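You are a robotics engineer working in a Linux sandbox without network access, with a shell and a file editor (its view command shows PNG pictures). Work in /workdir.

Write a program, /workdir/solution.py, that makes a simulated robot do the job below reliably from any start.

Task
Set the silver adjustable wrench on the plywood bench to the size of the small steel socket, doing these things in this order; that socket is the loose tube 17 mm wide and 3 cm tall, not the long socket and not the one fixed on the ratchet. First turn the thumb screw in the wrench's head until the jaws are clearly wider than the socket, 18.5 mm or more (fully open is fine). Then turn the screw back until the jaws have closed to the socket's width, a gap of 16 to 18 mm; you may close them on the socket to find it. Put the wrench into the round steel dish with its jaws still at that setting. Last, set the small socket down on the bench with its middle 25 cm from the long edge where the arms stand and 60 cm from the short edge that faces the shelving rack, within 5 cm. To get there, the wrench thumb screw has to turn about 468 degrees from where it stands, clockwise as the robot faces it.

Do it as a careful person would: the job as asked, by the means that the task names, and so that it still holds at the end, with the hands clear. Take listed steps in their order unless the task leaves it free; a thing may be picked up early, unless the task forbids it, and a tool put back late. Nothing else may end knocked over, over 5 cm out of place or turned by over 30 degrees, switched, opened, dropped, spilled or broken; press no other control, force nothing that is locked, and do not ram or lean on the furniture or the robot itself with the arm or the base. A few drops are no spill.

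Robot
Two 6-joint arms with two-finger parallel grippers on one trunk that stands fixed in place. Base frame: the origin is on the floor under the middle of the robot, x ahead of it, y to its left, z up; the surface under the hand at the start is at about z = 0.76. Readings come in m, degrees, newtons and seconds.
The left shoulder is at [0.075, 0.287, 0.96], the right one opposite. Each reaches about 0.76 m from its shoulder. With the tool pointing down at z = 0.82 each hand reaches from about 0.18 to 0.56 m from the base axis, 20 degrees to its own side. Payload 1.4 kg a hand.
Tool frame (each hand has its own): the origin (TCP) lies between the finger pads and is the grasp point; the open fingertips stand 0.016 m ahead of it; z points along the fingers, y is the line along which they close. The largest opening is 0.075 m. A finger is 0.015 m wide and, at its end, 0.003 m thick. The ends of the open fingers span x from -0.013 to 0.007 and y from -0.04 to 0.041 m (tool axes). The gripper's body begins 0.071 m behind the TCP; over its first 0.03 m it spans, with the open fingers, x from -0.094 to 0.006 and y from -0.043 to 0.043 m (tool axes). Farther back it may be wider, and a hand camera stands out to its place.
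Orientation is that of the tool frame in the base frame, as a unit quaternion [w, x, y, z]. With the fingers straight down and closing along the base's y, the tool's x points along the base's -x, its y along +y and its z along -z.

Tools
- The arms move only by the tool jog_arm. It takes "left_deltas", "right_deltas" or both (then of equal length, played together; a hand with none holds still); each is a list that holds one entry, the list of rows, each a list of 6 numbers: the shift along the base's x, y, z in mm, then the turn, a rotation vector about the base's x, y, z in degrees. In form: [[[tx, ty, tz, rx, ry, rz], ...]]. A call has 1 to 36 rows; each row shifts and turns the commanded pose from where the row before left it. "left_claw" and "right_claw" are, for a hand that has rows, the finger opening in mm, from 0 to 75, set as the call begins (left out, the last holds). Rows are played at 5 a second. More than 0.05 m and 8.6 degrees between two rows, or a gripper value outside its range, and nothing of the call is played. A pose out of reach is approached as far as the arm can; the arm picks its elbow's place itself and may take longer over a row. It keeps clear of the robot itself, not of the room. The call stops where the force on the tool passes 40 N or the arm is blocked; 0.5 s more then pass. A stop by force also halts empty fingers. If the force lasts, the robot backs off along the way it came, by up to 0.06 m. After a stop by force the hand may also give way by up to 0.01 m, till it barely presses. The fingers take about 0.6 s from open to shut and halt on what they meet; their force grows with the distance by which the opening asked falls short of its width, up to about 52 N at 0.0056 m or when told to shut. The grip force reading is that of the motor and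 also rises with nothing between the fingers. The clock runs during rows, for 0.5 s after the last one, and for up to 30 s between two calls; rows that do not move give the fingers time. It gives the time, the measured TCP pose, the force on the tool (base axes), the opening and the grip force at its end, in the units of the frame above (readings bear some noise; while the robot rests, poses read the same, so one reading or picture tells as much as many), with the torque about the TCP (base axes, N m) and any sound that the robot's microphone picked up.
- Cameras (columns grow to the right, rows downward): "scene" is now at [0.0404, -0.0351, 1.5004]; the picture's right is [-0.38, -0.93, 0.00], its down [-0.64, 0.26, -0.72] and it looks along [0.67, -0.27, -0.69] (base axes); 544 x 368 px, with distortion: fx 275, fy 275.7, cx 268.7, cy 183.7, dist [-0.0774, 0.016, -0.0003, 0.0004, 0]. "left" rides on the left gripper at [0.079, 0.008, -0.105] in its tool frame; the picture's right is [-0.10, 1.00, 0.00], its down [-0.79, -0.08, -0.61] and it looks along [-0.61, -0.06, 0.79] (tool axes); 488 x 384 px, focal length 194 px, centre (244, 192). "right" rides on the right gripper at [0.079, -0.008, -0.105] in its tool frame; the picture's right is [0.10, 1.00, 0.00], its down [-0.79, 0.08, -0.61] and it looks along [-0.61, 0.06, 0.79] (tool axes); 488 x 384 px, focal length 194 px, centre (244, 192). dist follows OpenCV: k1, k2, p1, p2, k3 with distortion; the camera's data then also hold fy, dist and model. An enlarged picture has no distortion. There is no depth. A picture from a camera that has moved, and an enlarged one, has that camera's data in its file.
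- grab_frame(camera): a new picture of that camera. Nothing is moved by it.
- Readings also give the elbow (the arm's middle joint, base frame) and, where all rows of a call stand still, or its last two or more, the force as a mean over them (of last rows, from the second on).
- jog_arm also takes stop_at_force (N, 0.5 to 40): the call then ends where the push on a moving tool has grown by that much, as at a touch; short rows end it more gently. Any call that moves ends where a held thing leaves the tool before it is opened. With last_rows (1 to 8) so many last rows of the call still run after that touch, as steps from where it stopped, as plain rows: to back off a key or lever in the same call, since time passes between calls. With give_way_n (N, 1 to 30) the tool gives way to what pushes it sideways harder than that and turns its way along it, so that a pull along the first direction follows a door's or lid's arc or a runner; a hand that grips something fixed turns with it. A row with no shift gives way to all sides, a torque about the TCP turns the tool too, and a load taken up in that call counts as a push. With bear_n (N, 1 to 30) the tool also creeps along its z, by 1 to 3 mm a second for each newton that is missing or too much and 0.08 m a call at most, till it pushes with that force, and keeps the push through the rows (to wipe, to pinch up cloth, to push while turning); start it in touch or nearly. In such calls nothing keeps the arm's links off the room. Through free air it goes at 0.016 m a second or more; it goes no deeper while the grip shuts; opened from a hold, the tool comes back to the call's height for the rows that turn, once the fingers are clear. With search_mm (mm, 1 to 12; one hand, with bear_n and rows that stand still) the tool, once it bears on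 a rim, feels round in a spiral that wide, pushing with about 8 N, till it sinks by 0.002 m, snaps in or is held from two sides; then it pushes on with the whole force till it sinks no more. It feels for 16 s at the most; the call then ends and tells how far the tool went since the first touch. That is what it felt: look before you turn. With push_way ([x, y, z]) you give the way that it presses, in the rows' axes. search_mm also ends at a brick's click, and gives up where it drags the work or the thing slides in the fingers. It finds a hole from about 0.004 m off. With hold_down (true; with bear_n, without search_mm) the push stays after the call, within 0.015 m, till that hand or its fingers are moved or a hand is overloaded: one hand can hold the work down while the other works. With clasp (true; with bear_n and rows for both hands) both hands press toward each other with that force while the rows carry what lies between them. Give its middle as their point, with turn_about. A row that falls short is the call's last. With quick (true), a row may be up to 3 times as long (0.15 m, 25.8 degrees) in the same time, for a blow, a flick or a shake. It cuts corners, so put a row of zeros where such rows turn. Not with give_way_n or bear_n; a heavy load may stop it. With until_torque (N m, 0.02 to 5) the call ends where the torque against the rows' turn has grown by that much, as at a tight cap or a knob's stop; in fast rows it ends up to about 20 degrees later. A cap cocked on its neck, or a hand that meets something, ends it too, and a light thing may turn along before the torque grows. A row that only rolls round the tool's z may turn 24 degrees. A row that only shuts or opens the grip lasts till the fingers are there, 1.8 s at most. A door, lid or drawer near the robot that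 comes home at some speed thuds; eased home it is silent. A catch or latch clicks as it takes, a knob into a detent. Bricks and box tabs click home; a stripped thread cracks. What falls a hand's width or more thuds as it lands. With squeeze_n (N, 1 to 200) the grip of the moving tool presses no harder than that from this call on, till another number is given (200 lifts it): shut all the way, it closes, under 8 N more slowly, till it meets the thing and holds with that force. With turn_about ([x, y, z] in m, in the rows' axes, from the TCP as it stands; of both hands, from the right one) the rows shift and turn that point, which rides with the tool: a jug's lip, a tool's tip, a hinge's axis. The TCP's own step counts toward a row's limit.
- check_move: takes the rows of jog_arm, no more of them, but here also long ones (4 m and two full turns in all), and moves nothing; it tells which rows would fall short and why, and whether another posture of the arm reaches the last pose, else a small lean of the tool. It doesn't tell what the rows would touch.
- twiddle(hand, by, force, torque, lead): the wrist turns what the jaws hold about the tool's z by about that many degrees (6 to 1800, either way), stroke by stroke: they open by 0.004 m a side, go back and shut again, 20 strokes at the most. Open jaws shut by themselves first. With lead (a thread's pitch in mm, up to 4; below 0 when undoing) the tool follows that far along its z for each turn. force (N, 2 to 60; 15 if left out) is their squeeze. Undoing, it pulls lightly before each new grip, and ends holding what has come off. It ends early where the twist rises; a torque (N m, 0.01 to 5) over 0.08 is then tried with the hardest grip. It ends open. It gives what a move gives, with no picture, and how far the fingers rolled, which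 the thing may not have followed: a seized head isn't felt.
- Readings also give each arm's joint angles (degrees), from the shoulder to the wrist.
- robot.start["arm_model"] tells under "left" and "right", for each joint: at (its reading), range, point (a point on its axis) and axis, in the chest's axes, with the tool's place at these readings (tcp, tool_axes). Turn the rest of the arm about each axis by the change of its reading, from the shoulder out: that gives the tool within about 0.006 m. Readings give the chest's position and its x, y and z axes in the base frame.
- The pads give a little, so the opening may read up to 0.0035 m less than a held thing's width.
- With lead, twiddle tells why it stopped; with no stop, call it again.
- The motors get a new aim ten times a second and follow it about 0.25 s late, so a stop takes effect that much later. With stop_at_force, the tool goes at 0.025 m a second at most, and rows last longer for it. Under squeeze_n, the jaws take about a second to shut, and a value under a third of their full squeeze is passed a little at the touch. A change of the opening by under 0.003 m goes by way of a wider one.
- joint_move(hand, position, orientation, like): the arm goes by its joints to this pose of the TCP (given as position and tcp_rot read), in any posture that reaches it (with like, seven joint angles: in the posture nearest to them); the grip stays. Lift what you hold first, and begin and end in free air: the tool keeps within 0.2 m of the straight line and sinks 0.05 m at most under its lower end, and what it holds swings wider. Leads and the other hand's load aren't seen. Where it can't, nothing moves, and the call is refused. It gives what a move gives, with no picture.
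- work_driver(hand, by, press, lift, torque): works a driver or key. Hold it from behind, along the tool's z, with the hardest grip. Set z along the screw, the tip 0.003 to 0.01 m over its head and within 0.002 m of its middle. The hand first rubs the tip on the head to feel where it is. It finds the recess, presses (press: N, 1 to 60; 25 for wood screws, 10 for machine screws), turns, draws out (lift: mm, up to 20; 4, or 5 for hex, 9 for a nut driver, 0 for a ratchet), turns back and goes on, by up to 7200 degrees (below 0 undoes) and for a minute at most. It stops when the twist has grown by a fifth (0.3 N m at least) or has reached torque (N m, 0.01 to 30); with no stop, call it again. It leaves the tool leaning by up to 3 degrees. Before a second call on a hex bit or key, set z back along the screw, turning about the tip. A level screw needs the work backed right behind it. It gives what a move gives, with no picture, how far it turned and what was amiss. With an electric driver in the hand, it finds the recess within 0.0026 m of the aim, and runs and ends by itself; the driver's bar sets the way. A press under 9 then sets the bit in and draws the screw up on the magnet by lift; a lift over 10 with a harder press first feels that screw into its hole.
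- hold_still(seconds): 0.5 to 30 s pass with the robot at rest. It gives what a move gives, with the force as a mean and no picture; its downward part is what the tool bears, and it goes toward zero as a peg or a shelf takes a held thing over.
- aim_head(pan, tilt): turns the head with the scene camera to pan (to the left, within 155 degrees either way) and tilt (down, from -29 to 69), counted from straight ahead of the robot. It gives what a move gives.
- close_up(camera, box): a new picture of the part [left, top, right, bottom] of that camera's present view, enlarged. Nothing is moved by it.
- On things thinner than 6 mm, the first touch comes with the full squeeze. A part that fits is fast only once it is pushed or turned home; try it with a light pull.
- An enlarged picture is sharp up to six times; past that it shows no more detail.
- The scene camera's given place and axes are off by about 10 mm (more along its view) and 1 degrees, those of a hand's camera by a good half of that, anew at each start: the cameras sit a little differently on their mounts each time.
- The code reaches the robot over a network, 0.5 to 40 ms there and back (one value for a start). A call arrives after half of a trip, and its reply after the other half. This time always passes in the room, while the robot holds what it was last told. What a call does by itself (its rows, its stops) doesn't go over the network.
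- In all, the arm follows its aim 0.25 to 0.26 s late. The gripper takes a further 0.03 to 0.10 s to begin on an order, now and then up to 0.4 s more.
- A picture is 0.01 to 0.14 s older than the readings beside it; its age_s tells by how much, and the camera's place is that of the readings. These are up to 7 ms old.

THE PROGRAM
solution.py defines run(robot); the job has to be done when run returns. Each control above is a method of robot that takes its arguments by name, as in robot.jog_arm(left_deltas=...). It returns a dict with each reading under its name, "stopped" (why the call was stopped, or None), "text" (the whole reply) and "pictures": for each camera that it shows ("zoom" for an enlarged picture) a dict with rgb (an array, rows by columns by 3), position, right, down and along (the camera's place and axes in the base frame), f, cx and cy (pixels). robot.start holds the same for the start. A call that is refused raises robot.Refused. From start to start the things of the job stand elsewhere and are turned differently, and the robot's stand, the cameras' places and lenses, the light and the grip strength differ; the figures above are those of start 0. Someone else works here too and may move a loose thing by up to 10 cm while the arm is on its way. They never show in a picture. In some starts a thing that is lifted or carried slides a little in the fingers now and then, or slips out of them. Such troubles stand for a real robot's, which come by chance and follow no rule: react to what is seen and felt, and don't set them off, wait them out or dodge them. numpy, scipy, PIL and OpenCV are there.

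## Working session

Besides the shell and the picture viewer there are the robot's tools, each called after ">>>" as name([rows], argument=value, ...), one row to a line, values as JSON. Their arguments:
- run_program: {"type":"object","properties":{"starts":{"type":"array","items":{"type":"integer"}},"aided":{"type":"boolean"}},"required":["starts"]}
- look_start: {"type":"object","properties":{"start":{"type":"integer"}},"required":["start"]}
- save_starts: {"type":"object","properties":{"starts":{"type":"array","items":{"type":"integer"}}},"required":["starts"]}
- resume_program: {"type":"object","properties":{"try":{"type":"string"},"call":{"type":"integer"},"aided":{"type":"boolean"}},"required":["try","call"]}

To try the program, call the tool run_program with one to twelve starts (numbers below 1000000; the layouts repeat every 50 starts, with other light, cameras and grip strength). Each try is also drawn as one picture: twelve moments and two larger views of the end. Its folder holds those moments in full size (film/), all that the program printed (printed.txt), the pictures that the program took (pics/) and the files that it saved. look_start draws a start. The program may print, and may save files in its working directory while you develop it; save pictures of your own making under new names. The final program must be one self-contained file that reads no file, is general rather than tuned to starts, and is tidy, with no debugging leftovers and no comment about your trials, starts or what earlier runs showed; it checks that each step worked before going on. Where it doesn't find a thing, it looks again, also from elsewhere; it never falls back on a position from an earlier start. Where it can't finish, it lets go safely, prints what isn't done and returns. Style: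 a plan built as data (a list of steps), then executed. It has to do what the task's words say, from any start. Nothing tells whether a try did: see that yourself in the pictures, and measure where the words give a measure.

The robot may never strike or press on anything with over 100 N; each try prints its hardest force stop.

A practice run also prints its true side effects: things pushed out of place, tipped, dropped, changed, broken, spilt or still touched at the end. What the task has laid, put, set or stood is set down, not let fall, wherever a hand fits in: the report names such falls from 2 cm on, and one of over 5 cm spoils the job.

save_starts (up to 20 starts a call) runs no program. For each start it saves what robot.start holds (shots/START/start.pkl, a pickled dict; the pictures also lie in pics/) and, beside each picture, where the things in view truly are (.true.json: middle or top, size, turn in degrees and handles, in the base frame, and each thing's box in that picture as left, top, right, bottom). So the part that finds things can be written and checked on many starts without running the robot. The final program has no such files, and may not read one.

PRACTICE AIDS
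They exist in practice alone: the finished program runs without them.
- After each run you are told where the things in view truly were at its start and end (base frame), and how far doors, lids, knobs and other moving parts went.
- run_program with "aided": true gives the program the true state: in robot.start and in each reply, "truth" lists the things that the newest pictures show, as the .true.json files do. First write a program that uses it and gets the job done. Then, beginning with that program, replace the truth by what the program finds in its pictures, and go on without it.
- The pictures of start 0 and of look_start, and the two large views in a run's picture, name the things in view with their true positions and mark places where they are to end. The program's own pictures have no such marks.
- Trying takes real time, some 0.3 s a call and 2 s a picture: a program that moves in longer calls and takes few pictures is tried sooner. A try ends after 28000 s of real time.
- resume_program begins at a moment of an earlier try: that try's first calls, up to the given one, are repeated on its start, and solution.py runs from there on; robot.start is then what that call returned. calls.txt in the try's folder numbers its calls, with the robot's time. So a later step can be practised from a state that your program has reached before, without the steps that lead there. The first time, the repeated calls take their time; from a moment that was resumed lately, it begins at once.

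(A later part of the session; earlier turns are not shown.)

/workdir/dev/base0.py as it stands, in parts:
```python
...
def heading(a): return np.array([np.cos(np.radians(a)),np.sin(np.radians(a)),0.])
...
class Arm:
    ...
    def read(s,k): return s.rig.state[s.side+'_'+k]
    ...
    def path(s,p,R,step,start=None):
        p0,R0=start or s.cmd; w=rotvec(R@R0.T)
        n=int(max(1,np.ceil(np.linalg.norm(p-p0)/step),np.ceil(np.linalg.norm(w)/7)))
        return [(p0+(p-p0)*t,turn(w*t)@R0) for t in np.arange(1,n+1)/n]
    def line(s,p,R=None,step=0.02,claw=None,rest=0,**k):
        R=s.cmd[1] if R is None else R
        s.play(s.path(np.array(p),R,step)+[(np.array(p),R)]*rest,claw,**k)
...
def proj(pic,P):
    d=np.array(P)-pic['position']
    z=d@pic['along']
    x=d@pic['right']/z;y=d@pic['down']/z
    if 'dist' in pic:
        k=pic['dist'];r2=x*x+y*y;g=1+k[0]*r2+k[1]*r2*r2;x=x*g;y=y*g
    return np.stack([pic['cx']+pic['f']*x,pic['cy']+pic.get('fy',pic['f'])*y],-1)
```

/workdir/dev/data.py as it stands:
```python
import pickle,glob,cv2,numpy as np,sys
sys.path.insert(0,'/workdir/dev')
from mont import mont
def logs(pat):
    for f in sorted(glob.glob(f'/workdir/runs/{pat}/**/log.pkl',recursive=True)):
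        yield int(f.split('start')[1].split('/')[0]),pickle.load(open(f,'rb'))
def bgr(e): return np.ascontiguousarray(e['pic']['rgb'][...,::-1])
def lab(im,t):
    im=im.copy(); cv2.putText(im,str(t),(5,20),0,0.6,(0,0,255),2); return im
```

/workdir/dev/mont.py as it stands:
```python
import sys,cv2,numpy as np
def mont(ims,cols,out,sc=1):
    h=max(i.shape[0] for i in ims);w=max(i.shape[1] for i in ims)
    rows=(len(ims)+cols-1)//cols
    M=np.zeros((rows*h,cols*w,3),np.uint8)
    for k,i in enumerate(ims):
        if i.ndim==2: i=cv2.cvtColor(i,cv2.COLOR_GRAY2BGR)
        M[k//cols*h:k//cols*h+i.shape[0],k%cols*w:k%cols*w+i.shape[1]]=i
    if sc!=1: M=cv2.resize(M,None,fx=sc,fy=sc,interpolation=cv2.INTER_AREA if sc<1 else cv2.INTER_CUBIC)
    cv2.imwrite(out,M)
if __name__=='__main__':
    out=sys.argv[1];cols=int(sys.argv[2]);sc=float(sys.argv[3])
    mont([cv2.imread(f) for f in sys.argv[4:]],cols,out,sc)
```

View /workdir/dev/m.png

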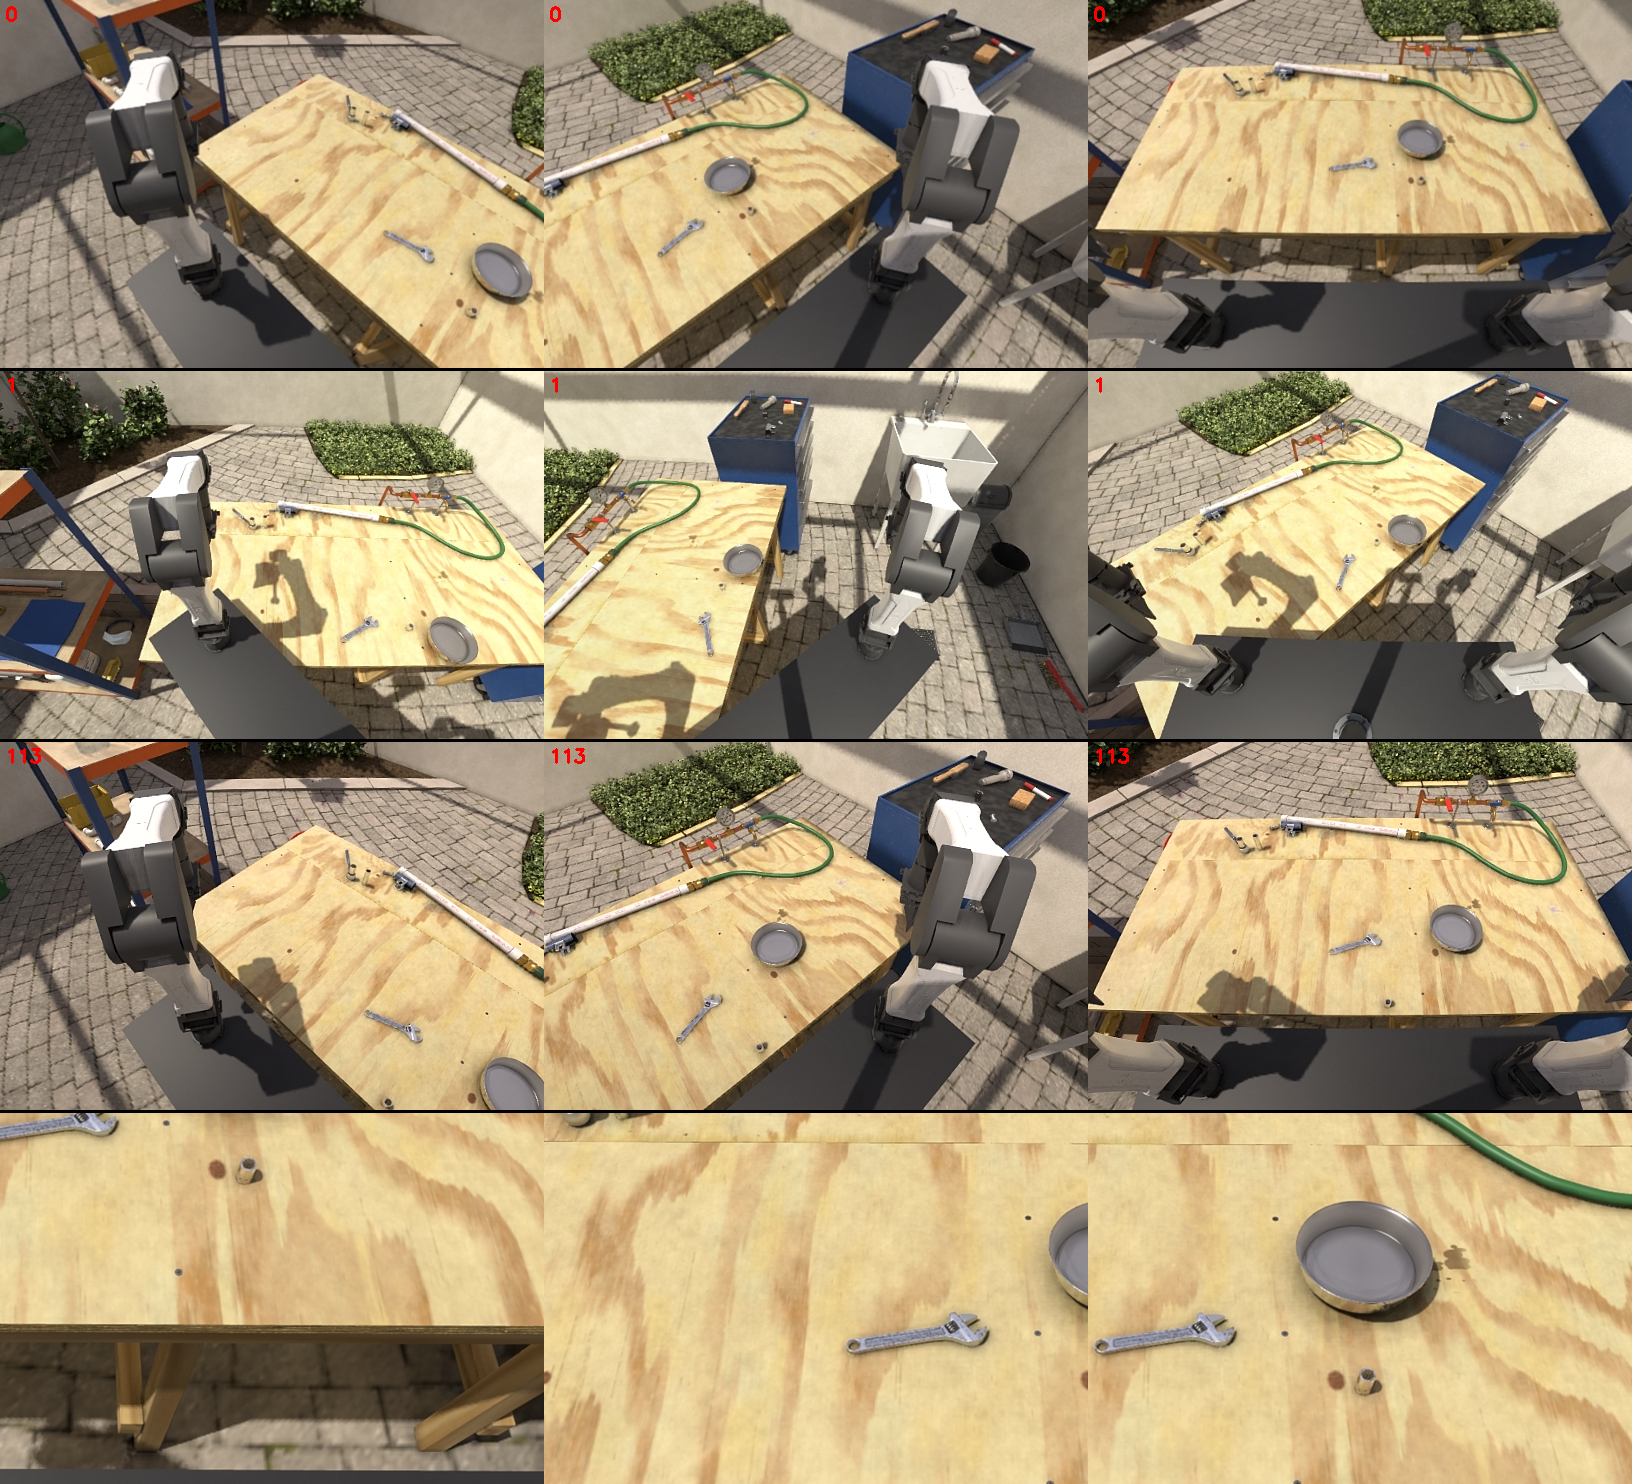

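View /workdir/dev/m2.png

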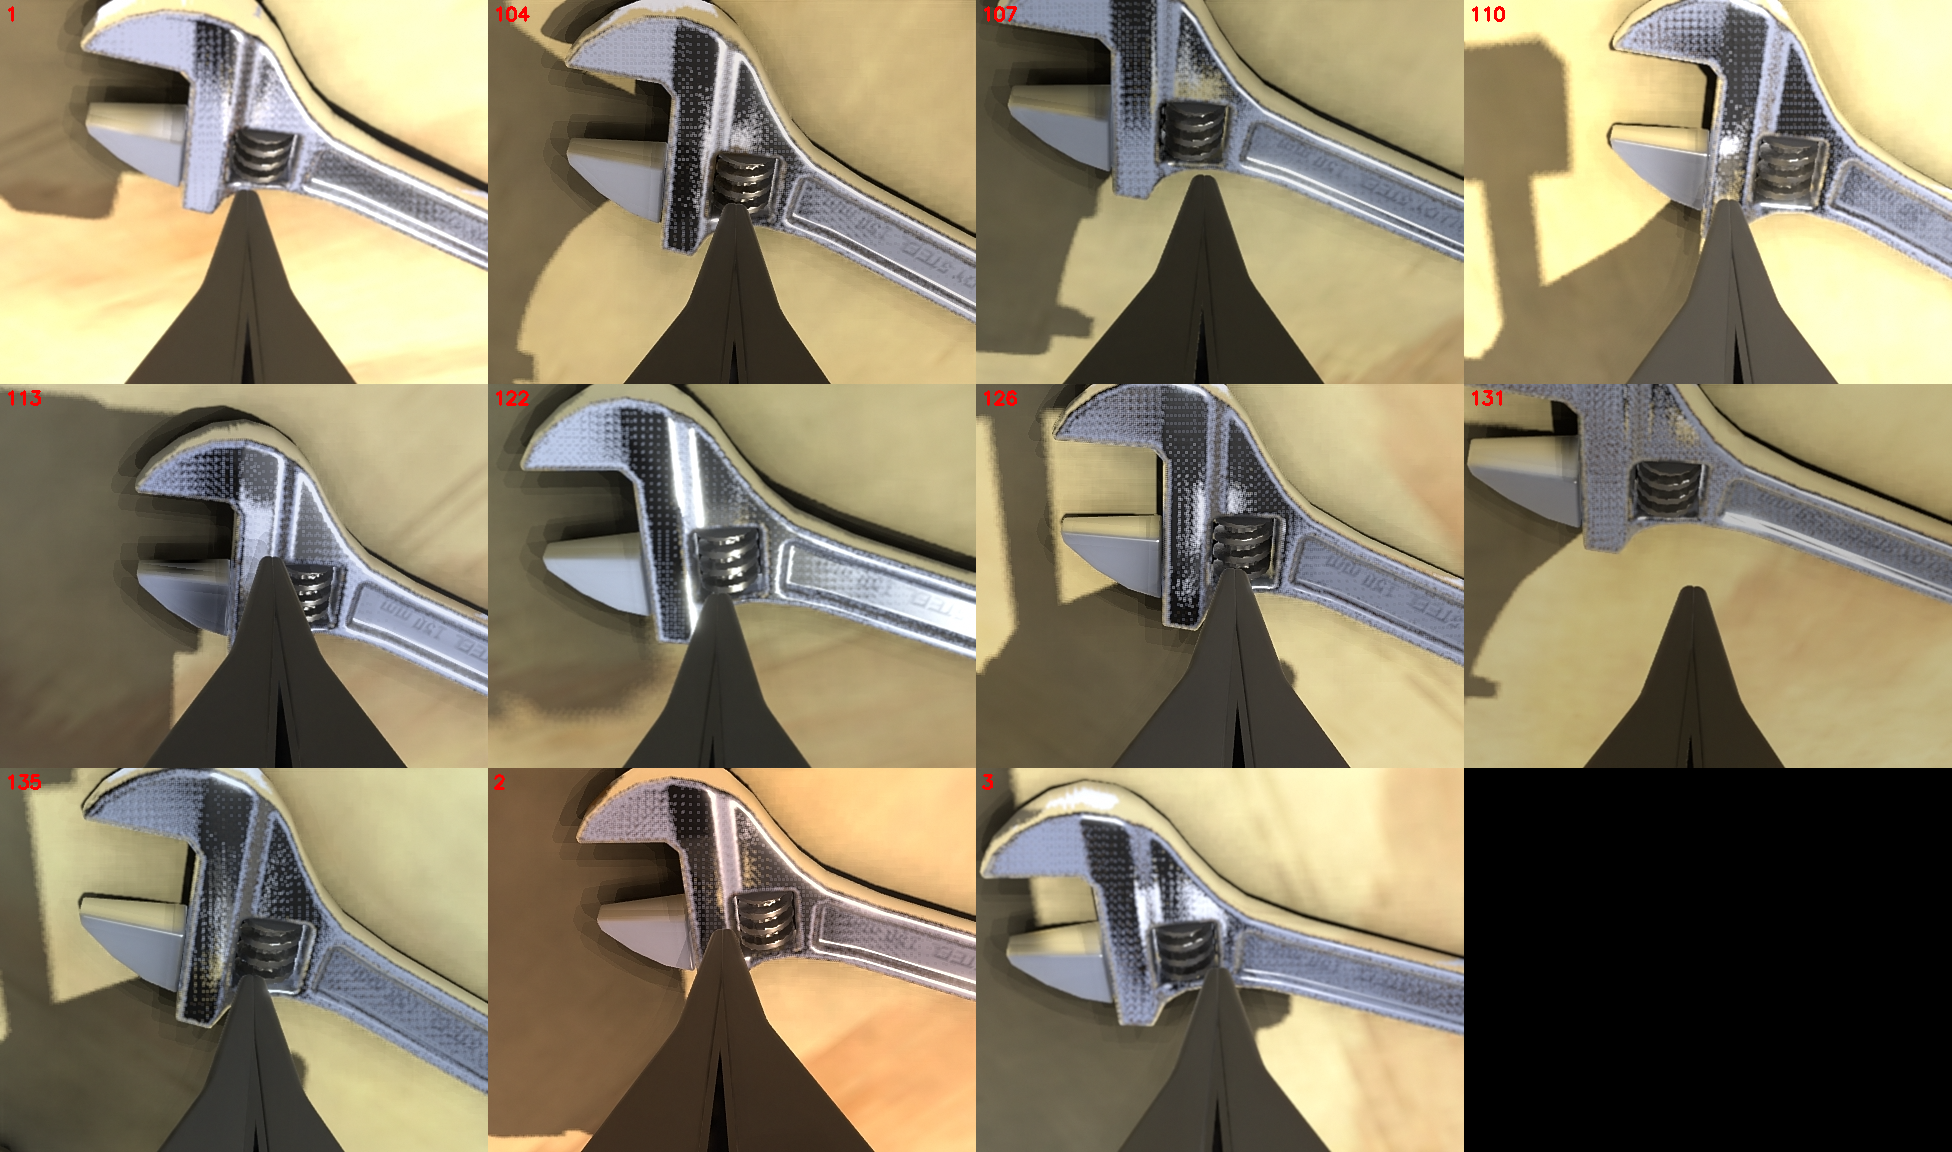

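```bash
cd /workdir; cat >> dev/data.py <<'E'
def blue(rgb,s=1.0):
    a=cv2.GaussianBlur(rgb.astype(np.float32),(0,0),s)+12
    return np.log(a[...,2]/(0.5*(a[...,0]+a[...,1])))
def vis(b,lo=-0.6,hi=0.3): return np.clip((b-lo)/(hi-lo)*255,0,255).astype(np.uint8)
E
python3 - <<'E'
import sys; sys.path.insert(0,'dev')
from data import *
L=dict(logs('011*'))
ims=[]
for s in (1,113,2,110):
    for tag,k in (('stroke14',0),('grasp70',1),('socket40',0)):
        e=[e for e in L[s] if e['tag']==tag][k]
        ims+=([bgr(e)] if tag!='stroke14' else [])+[vis(blue(e['pic']['rgb']))]
mont(ims,5,'dev/m.png',0.8)
ims=[]
for s in L:
    ims+=[lab(bgr(e),s) for e in L[s] if e['tag'] in('fopen',)]
mont(ims,6,'dev/m2.png',0.5)
E
```

```text
(no output)
```

View /workdir/dev/m.png

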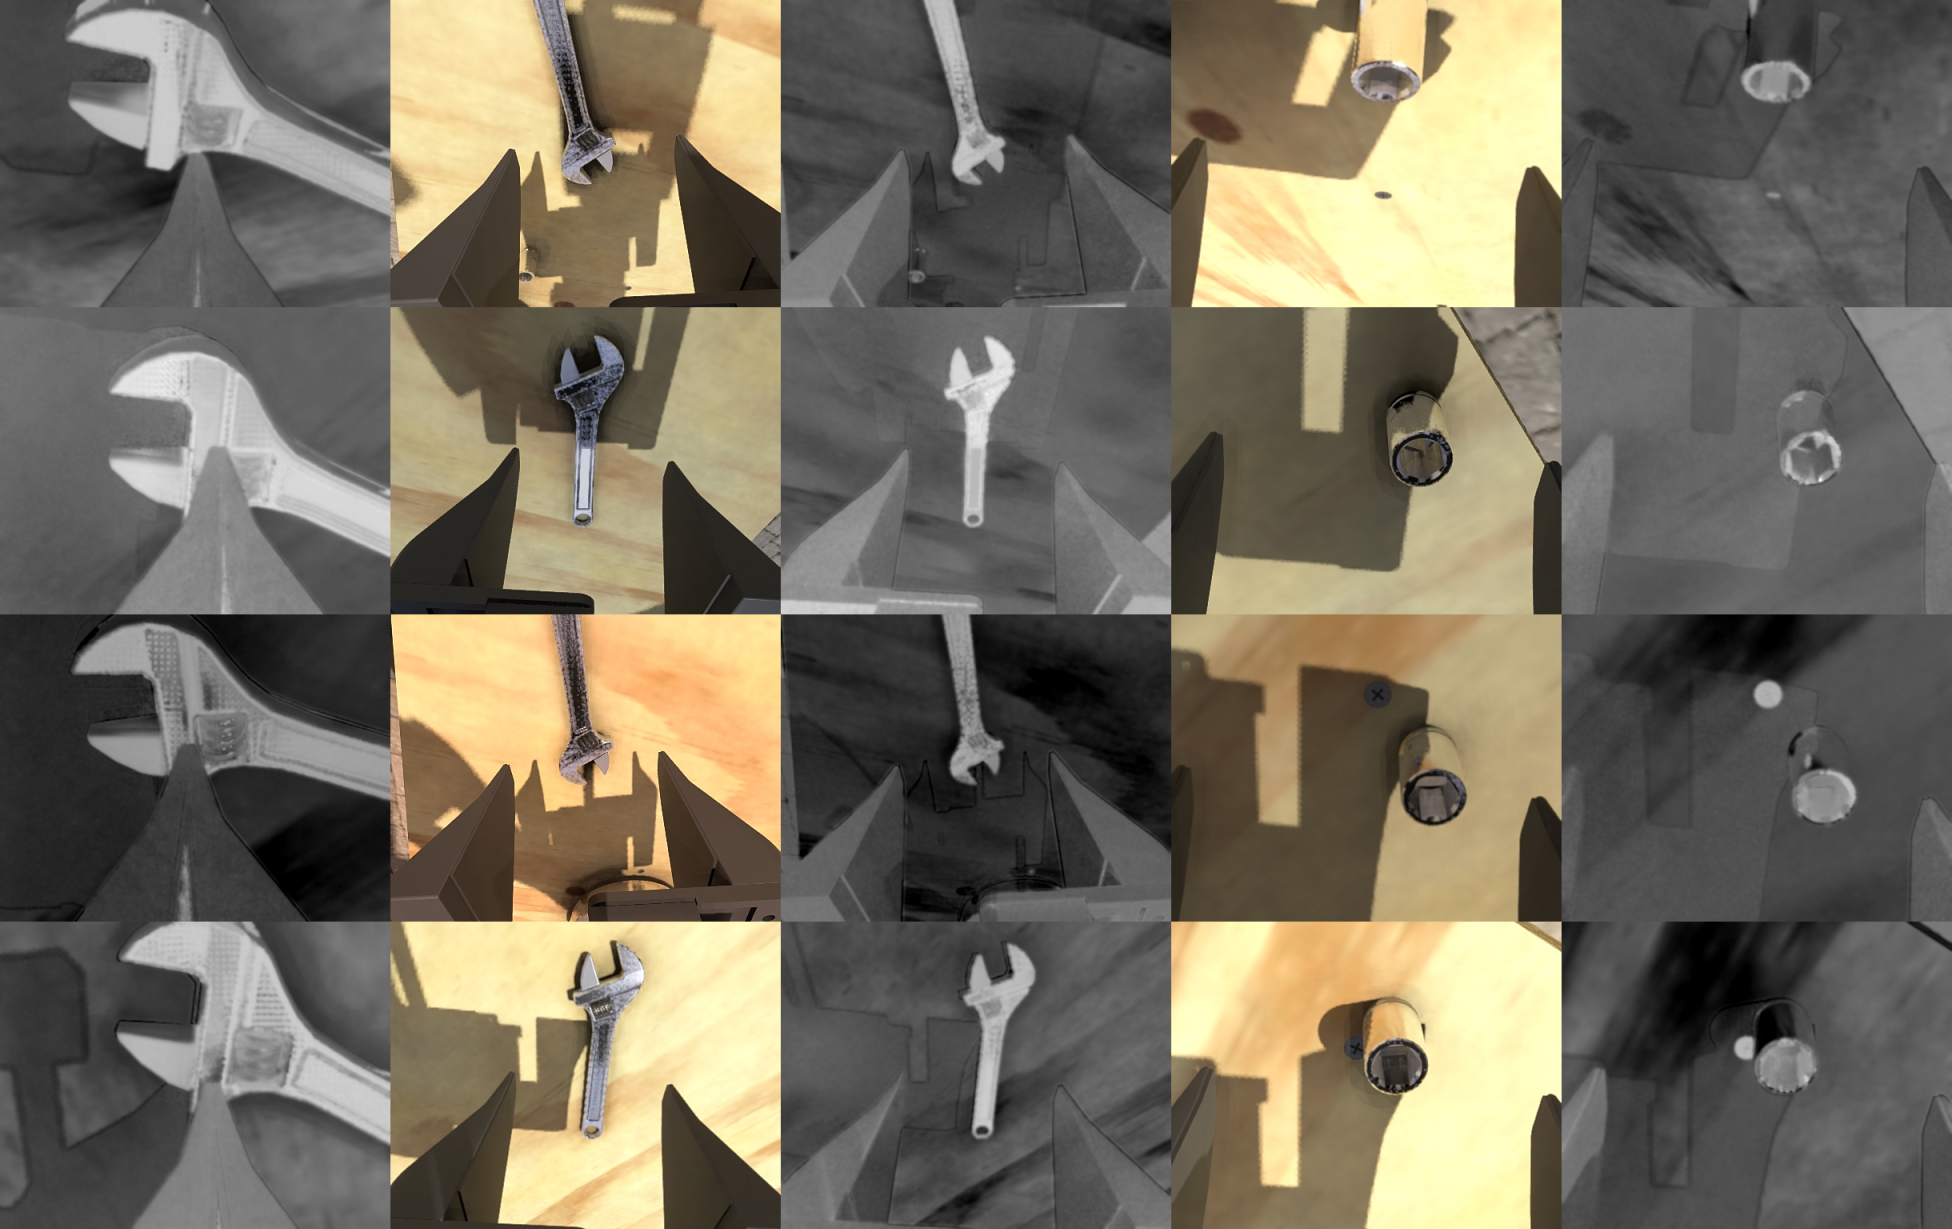

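View /workdir/dev/m2.png

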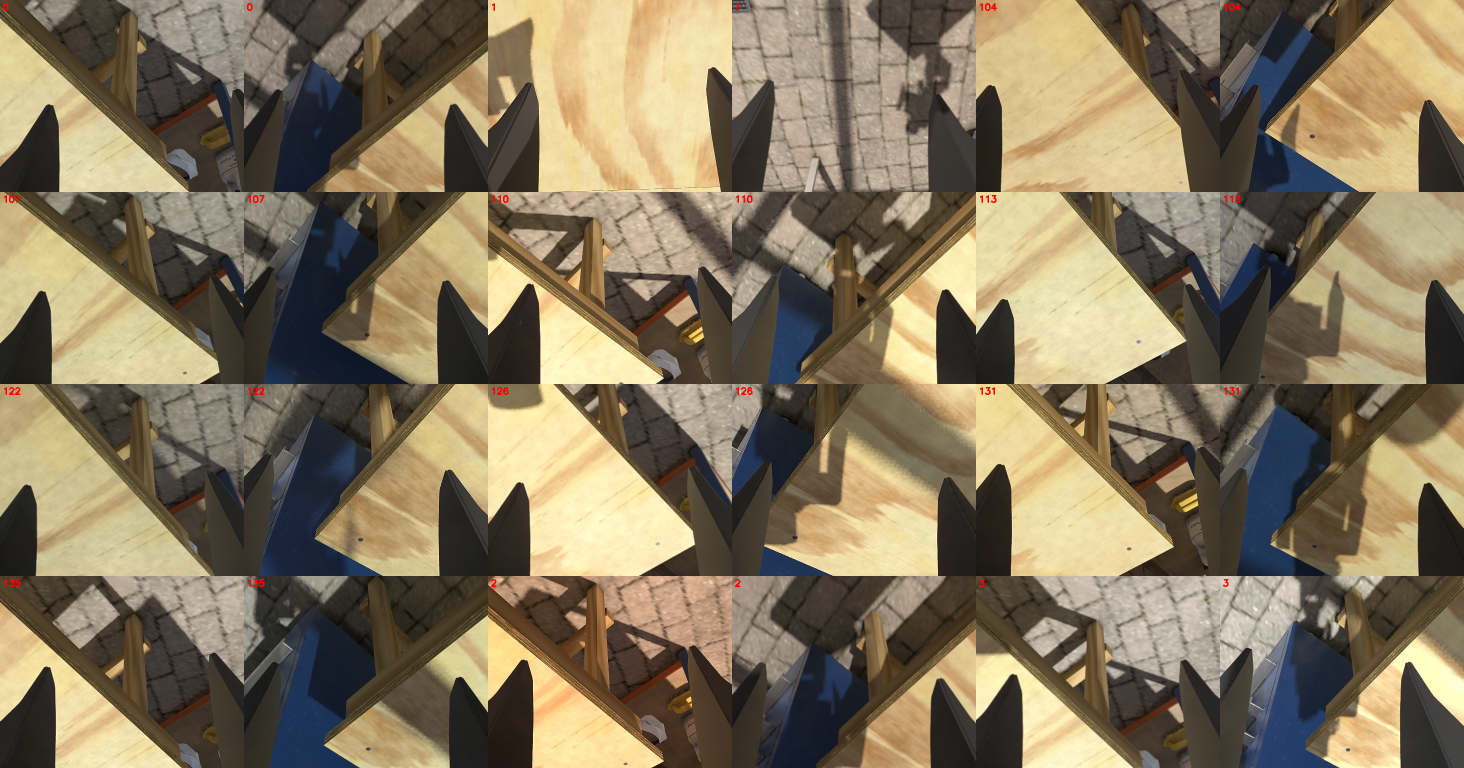

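```bash
cd /workdir; cat > dev/v0.py <<'E'
import sys; sys.path.insert(0,'/workdir/dev')
from data import *
exec(open('/workdir/dev/base0.py').read())
def rect(pic,img,o,X,Y,z,xr,yr,res):
    xs=np.arange(*xr,res);ys=np.arange(*yr,res)
    gx,gy=np.meshgrid(xs,ys[::-1])
    P=o+gx[...,None]*X+gy[...,None]*Y; P[...,2]=z
    uv=proj(pic,P).astype(np.float32)-0.5
    return cv2.remap(img,uv[...,0],uv[...,1],cv2.INTER_CUBIC)
E
python3 - <<'E'
exec(open('dev/v0.py').read())
L=dict(logs('011*'))
ims=[]
e=[e for e in L[126] if e['tag']=='tile'][0]
p=dict(position=np.array([0.0347,0,1.4833]),right=np.array([0,-1.,0]),down=np.array([-0.8191,0,-0.5736]),along=np.array([0.5736,0,-0.8191]),f=1369.5,cx=324.7,cy=32.8)
im=cv2.imread('runs/005_start4/pics/006_zoom.png')
def show(pic,im,o,yaw):
    X=heading(yaw+115);Y=heading(yaw+205)
    r=rect(pic,im,np.array(o),X,Y,0.769,(-0.04,0.07),(-0.045,0.125),0.000125)
    for k in range(-40,71,10):
        x=int((k+40)*8);cv2.line(r,(x,0),(x,2000),(0,0,255) if k==0 else (0,160,0),1);cv2.putText(r,str(k),(x+2,12),0,0.4,(0,0,255))
    for k in range(-40,121,10):
        y=int((125-k)*8);cv2.line(r,(0,y),(2000,y),(0,0,255) if k==0 else (0,160,0),1);cv2.putText(r,str(k),(2,y-2),0,0.4,(0,0,255))
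    return r
a=show(p,im,[0.425,-0.010,0.765],-92)
e=[e for e in L[122] if e['tag']=='stroke14'][0]
b=show(e['pic'],bgr(e),[0.483,0.052,0.765],-45)
mont([a,b],2,'dev/m.png')
E
```

```text
(no output)
```

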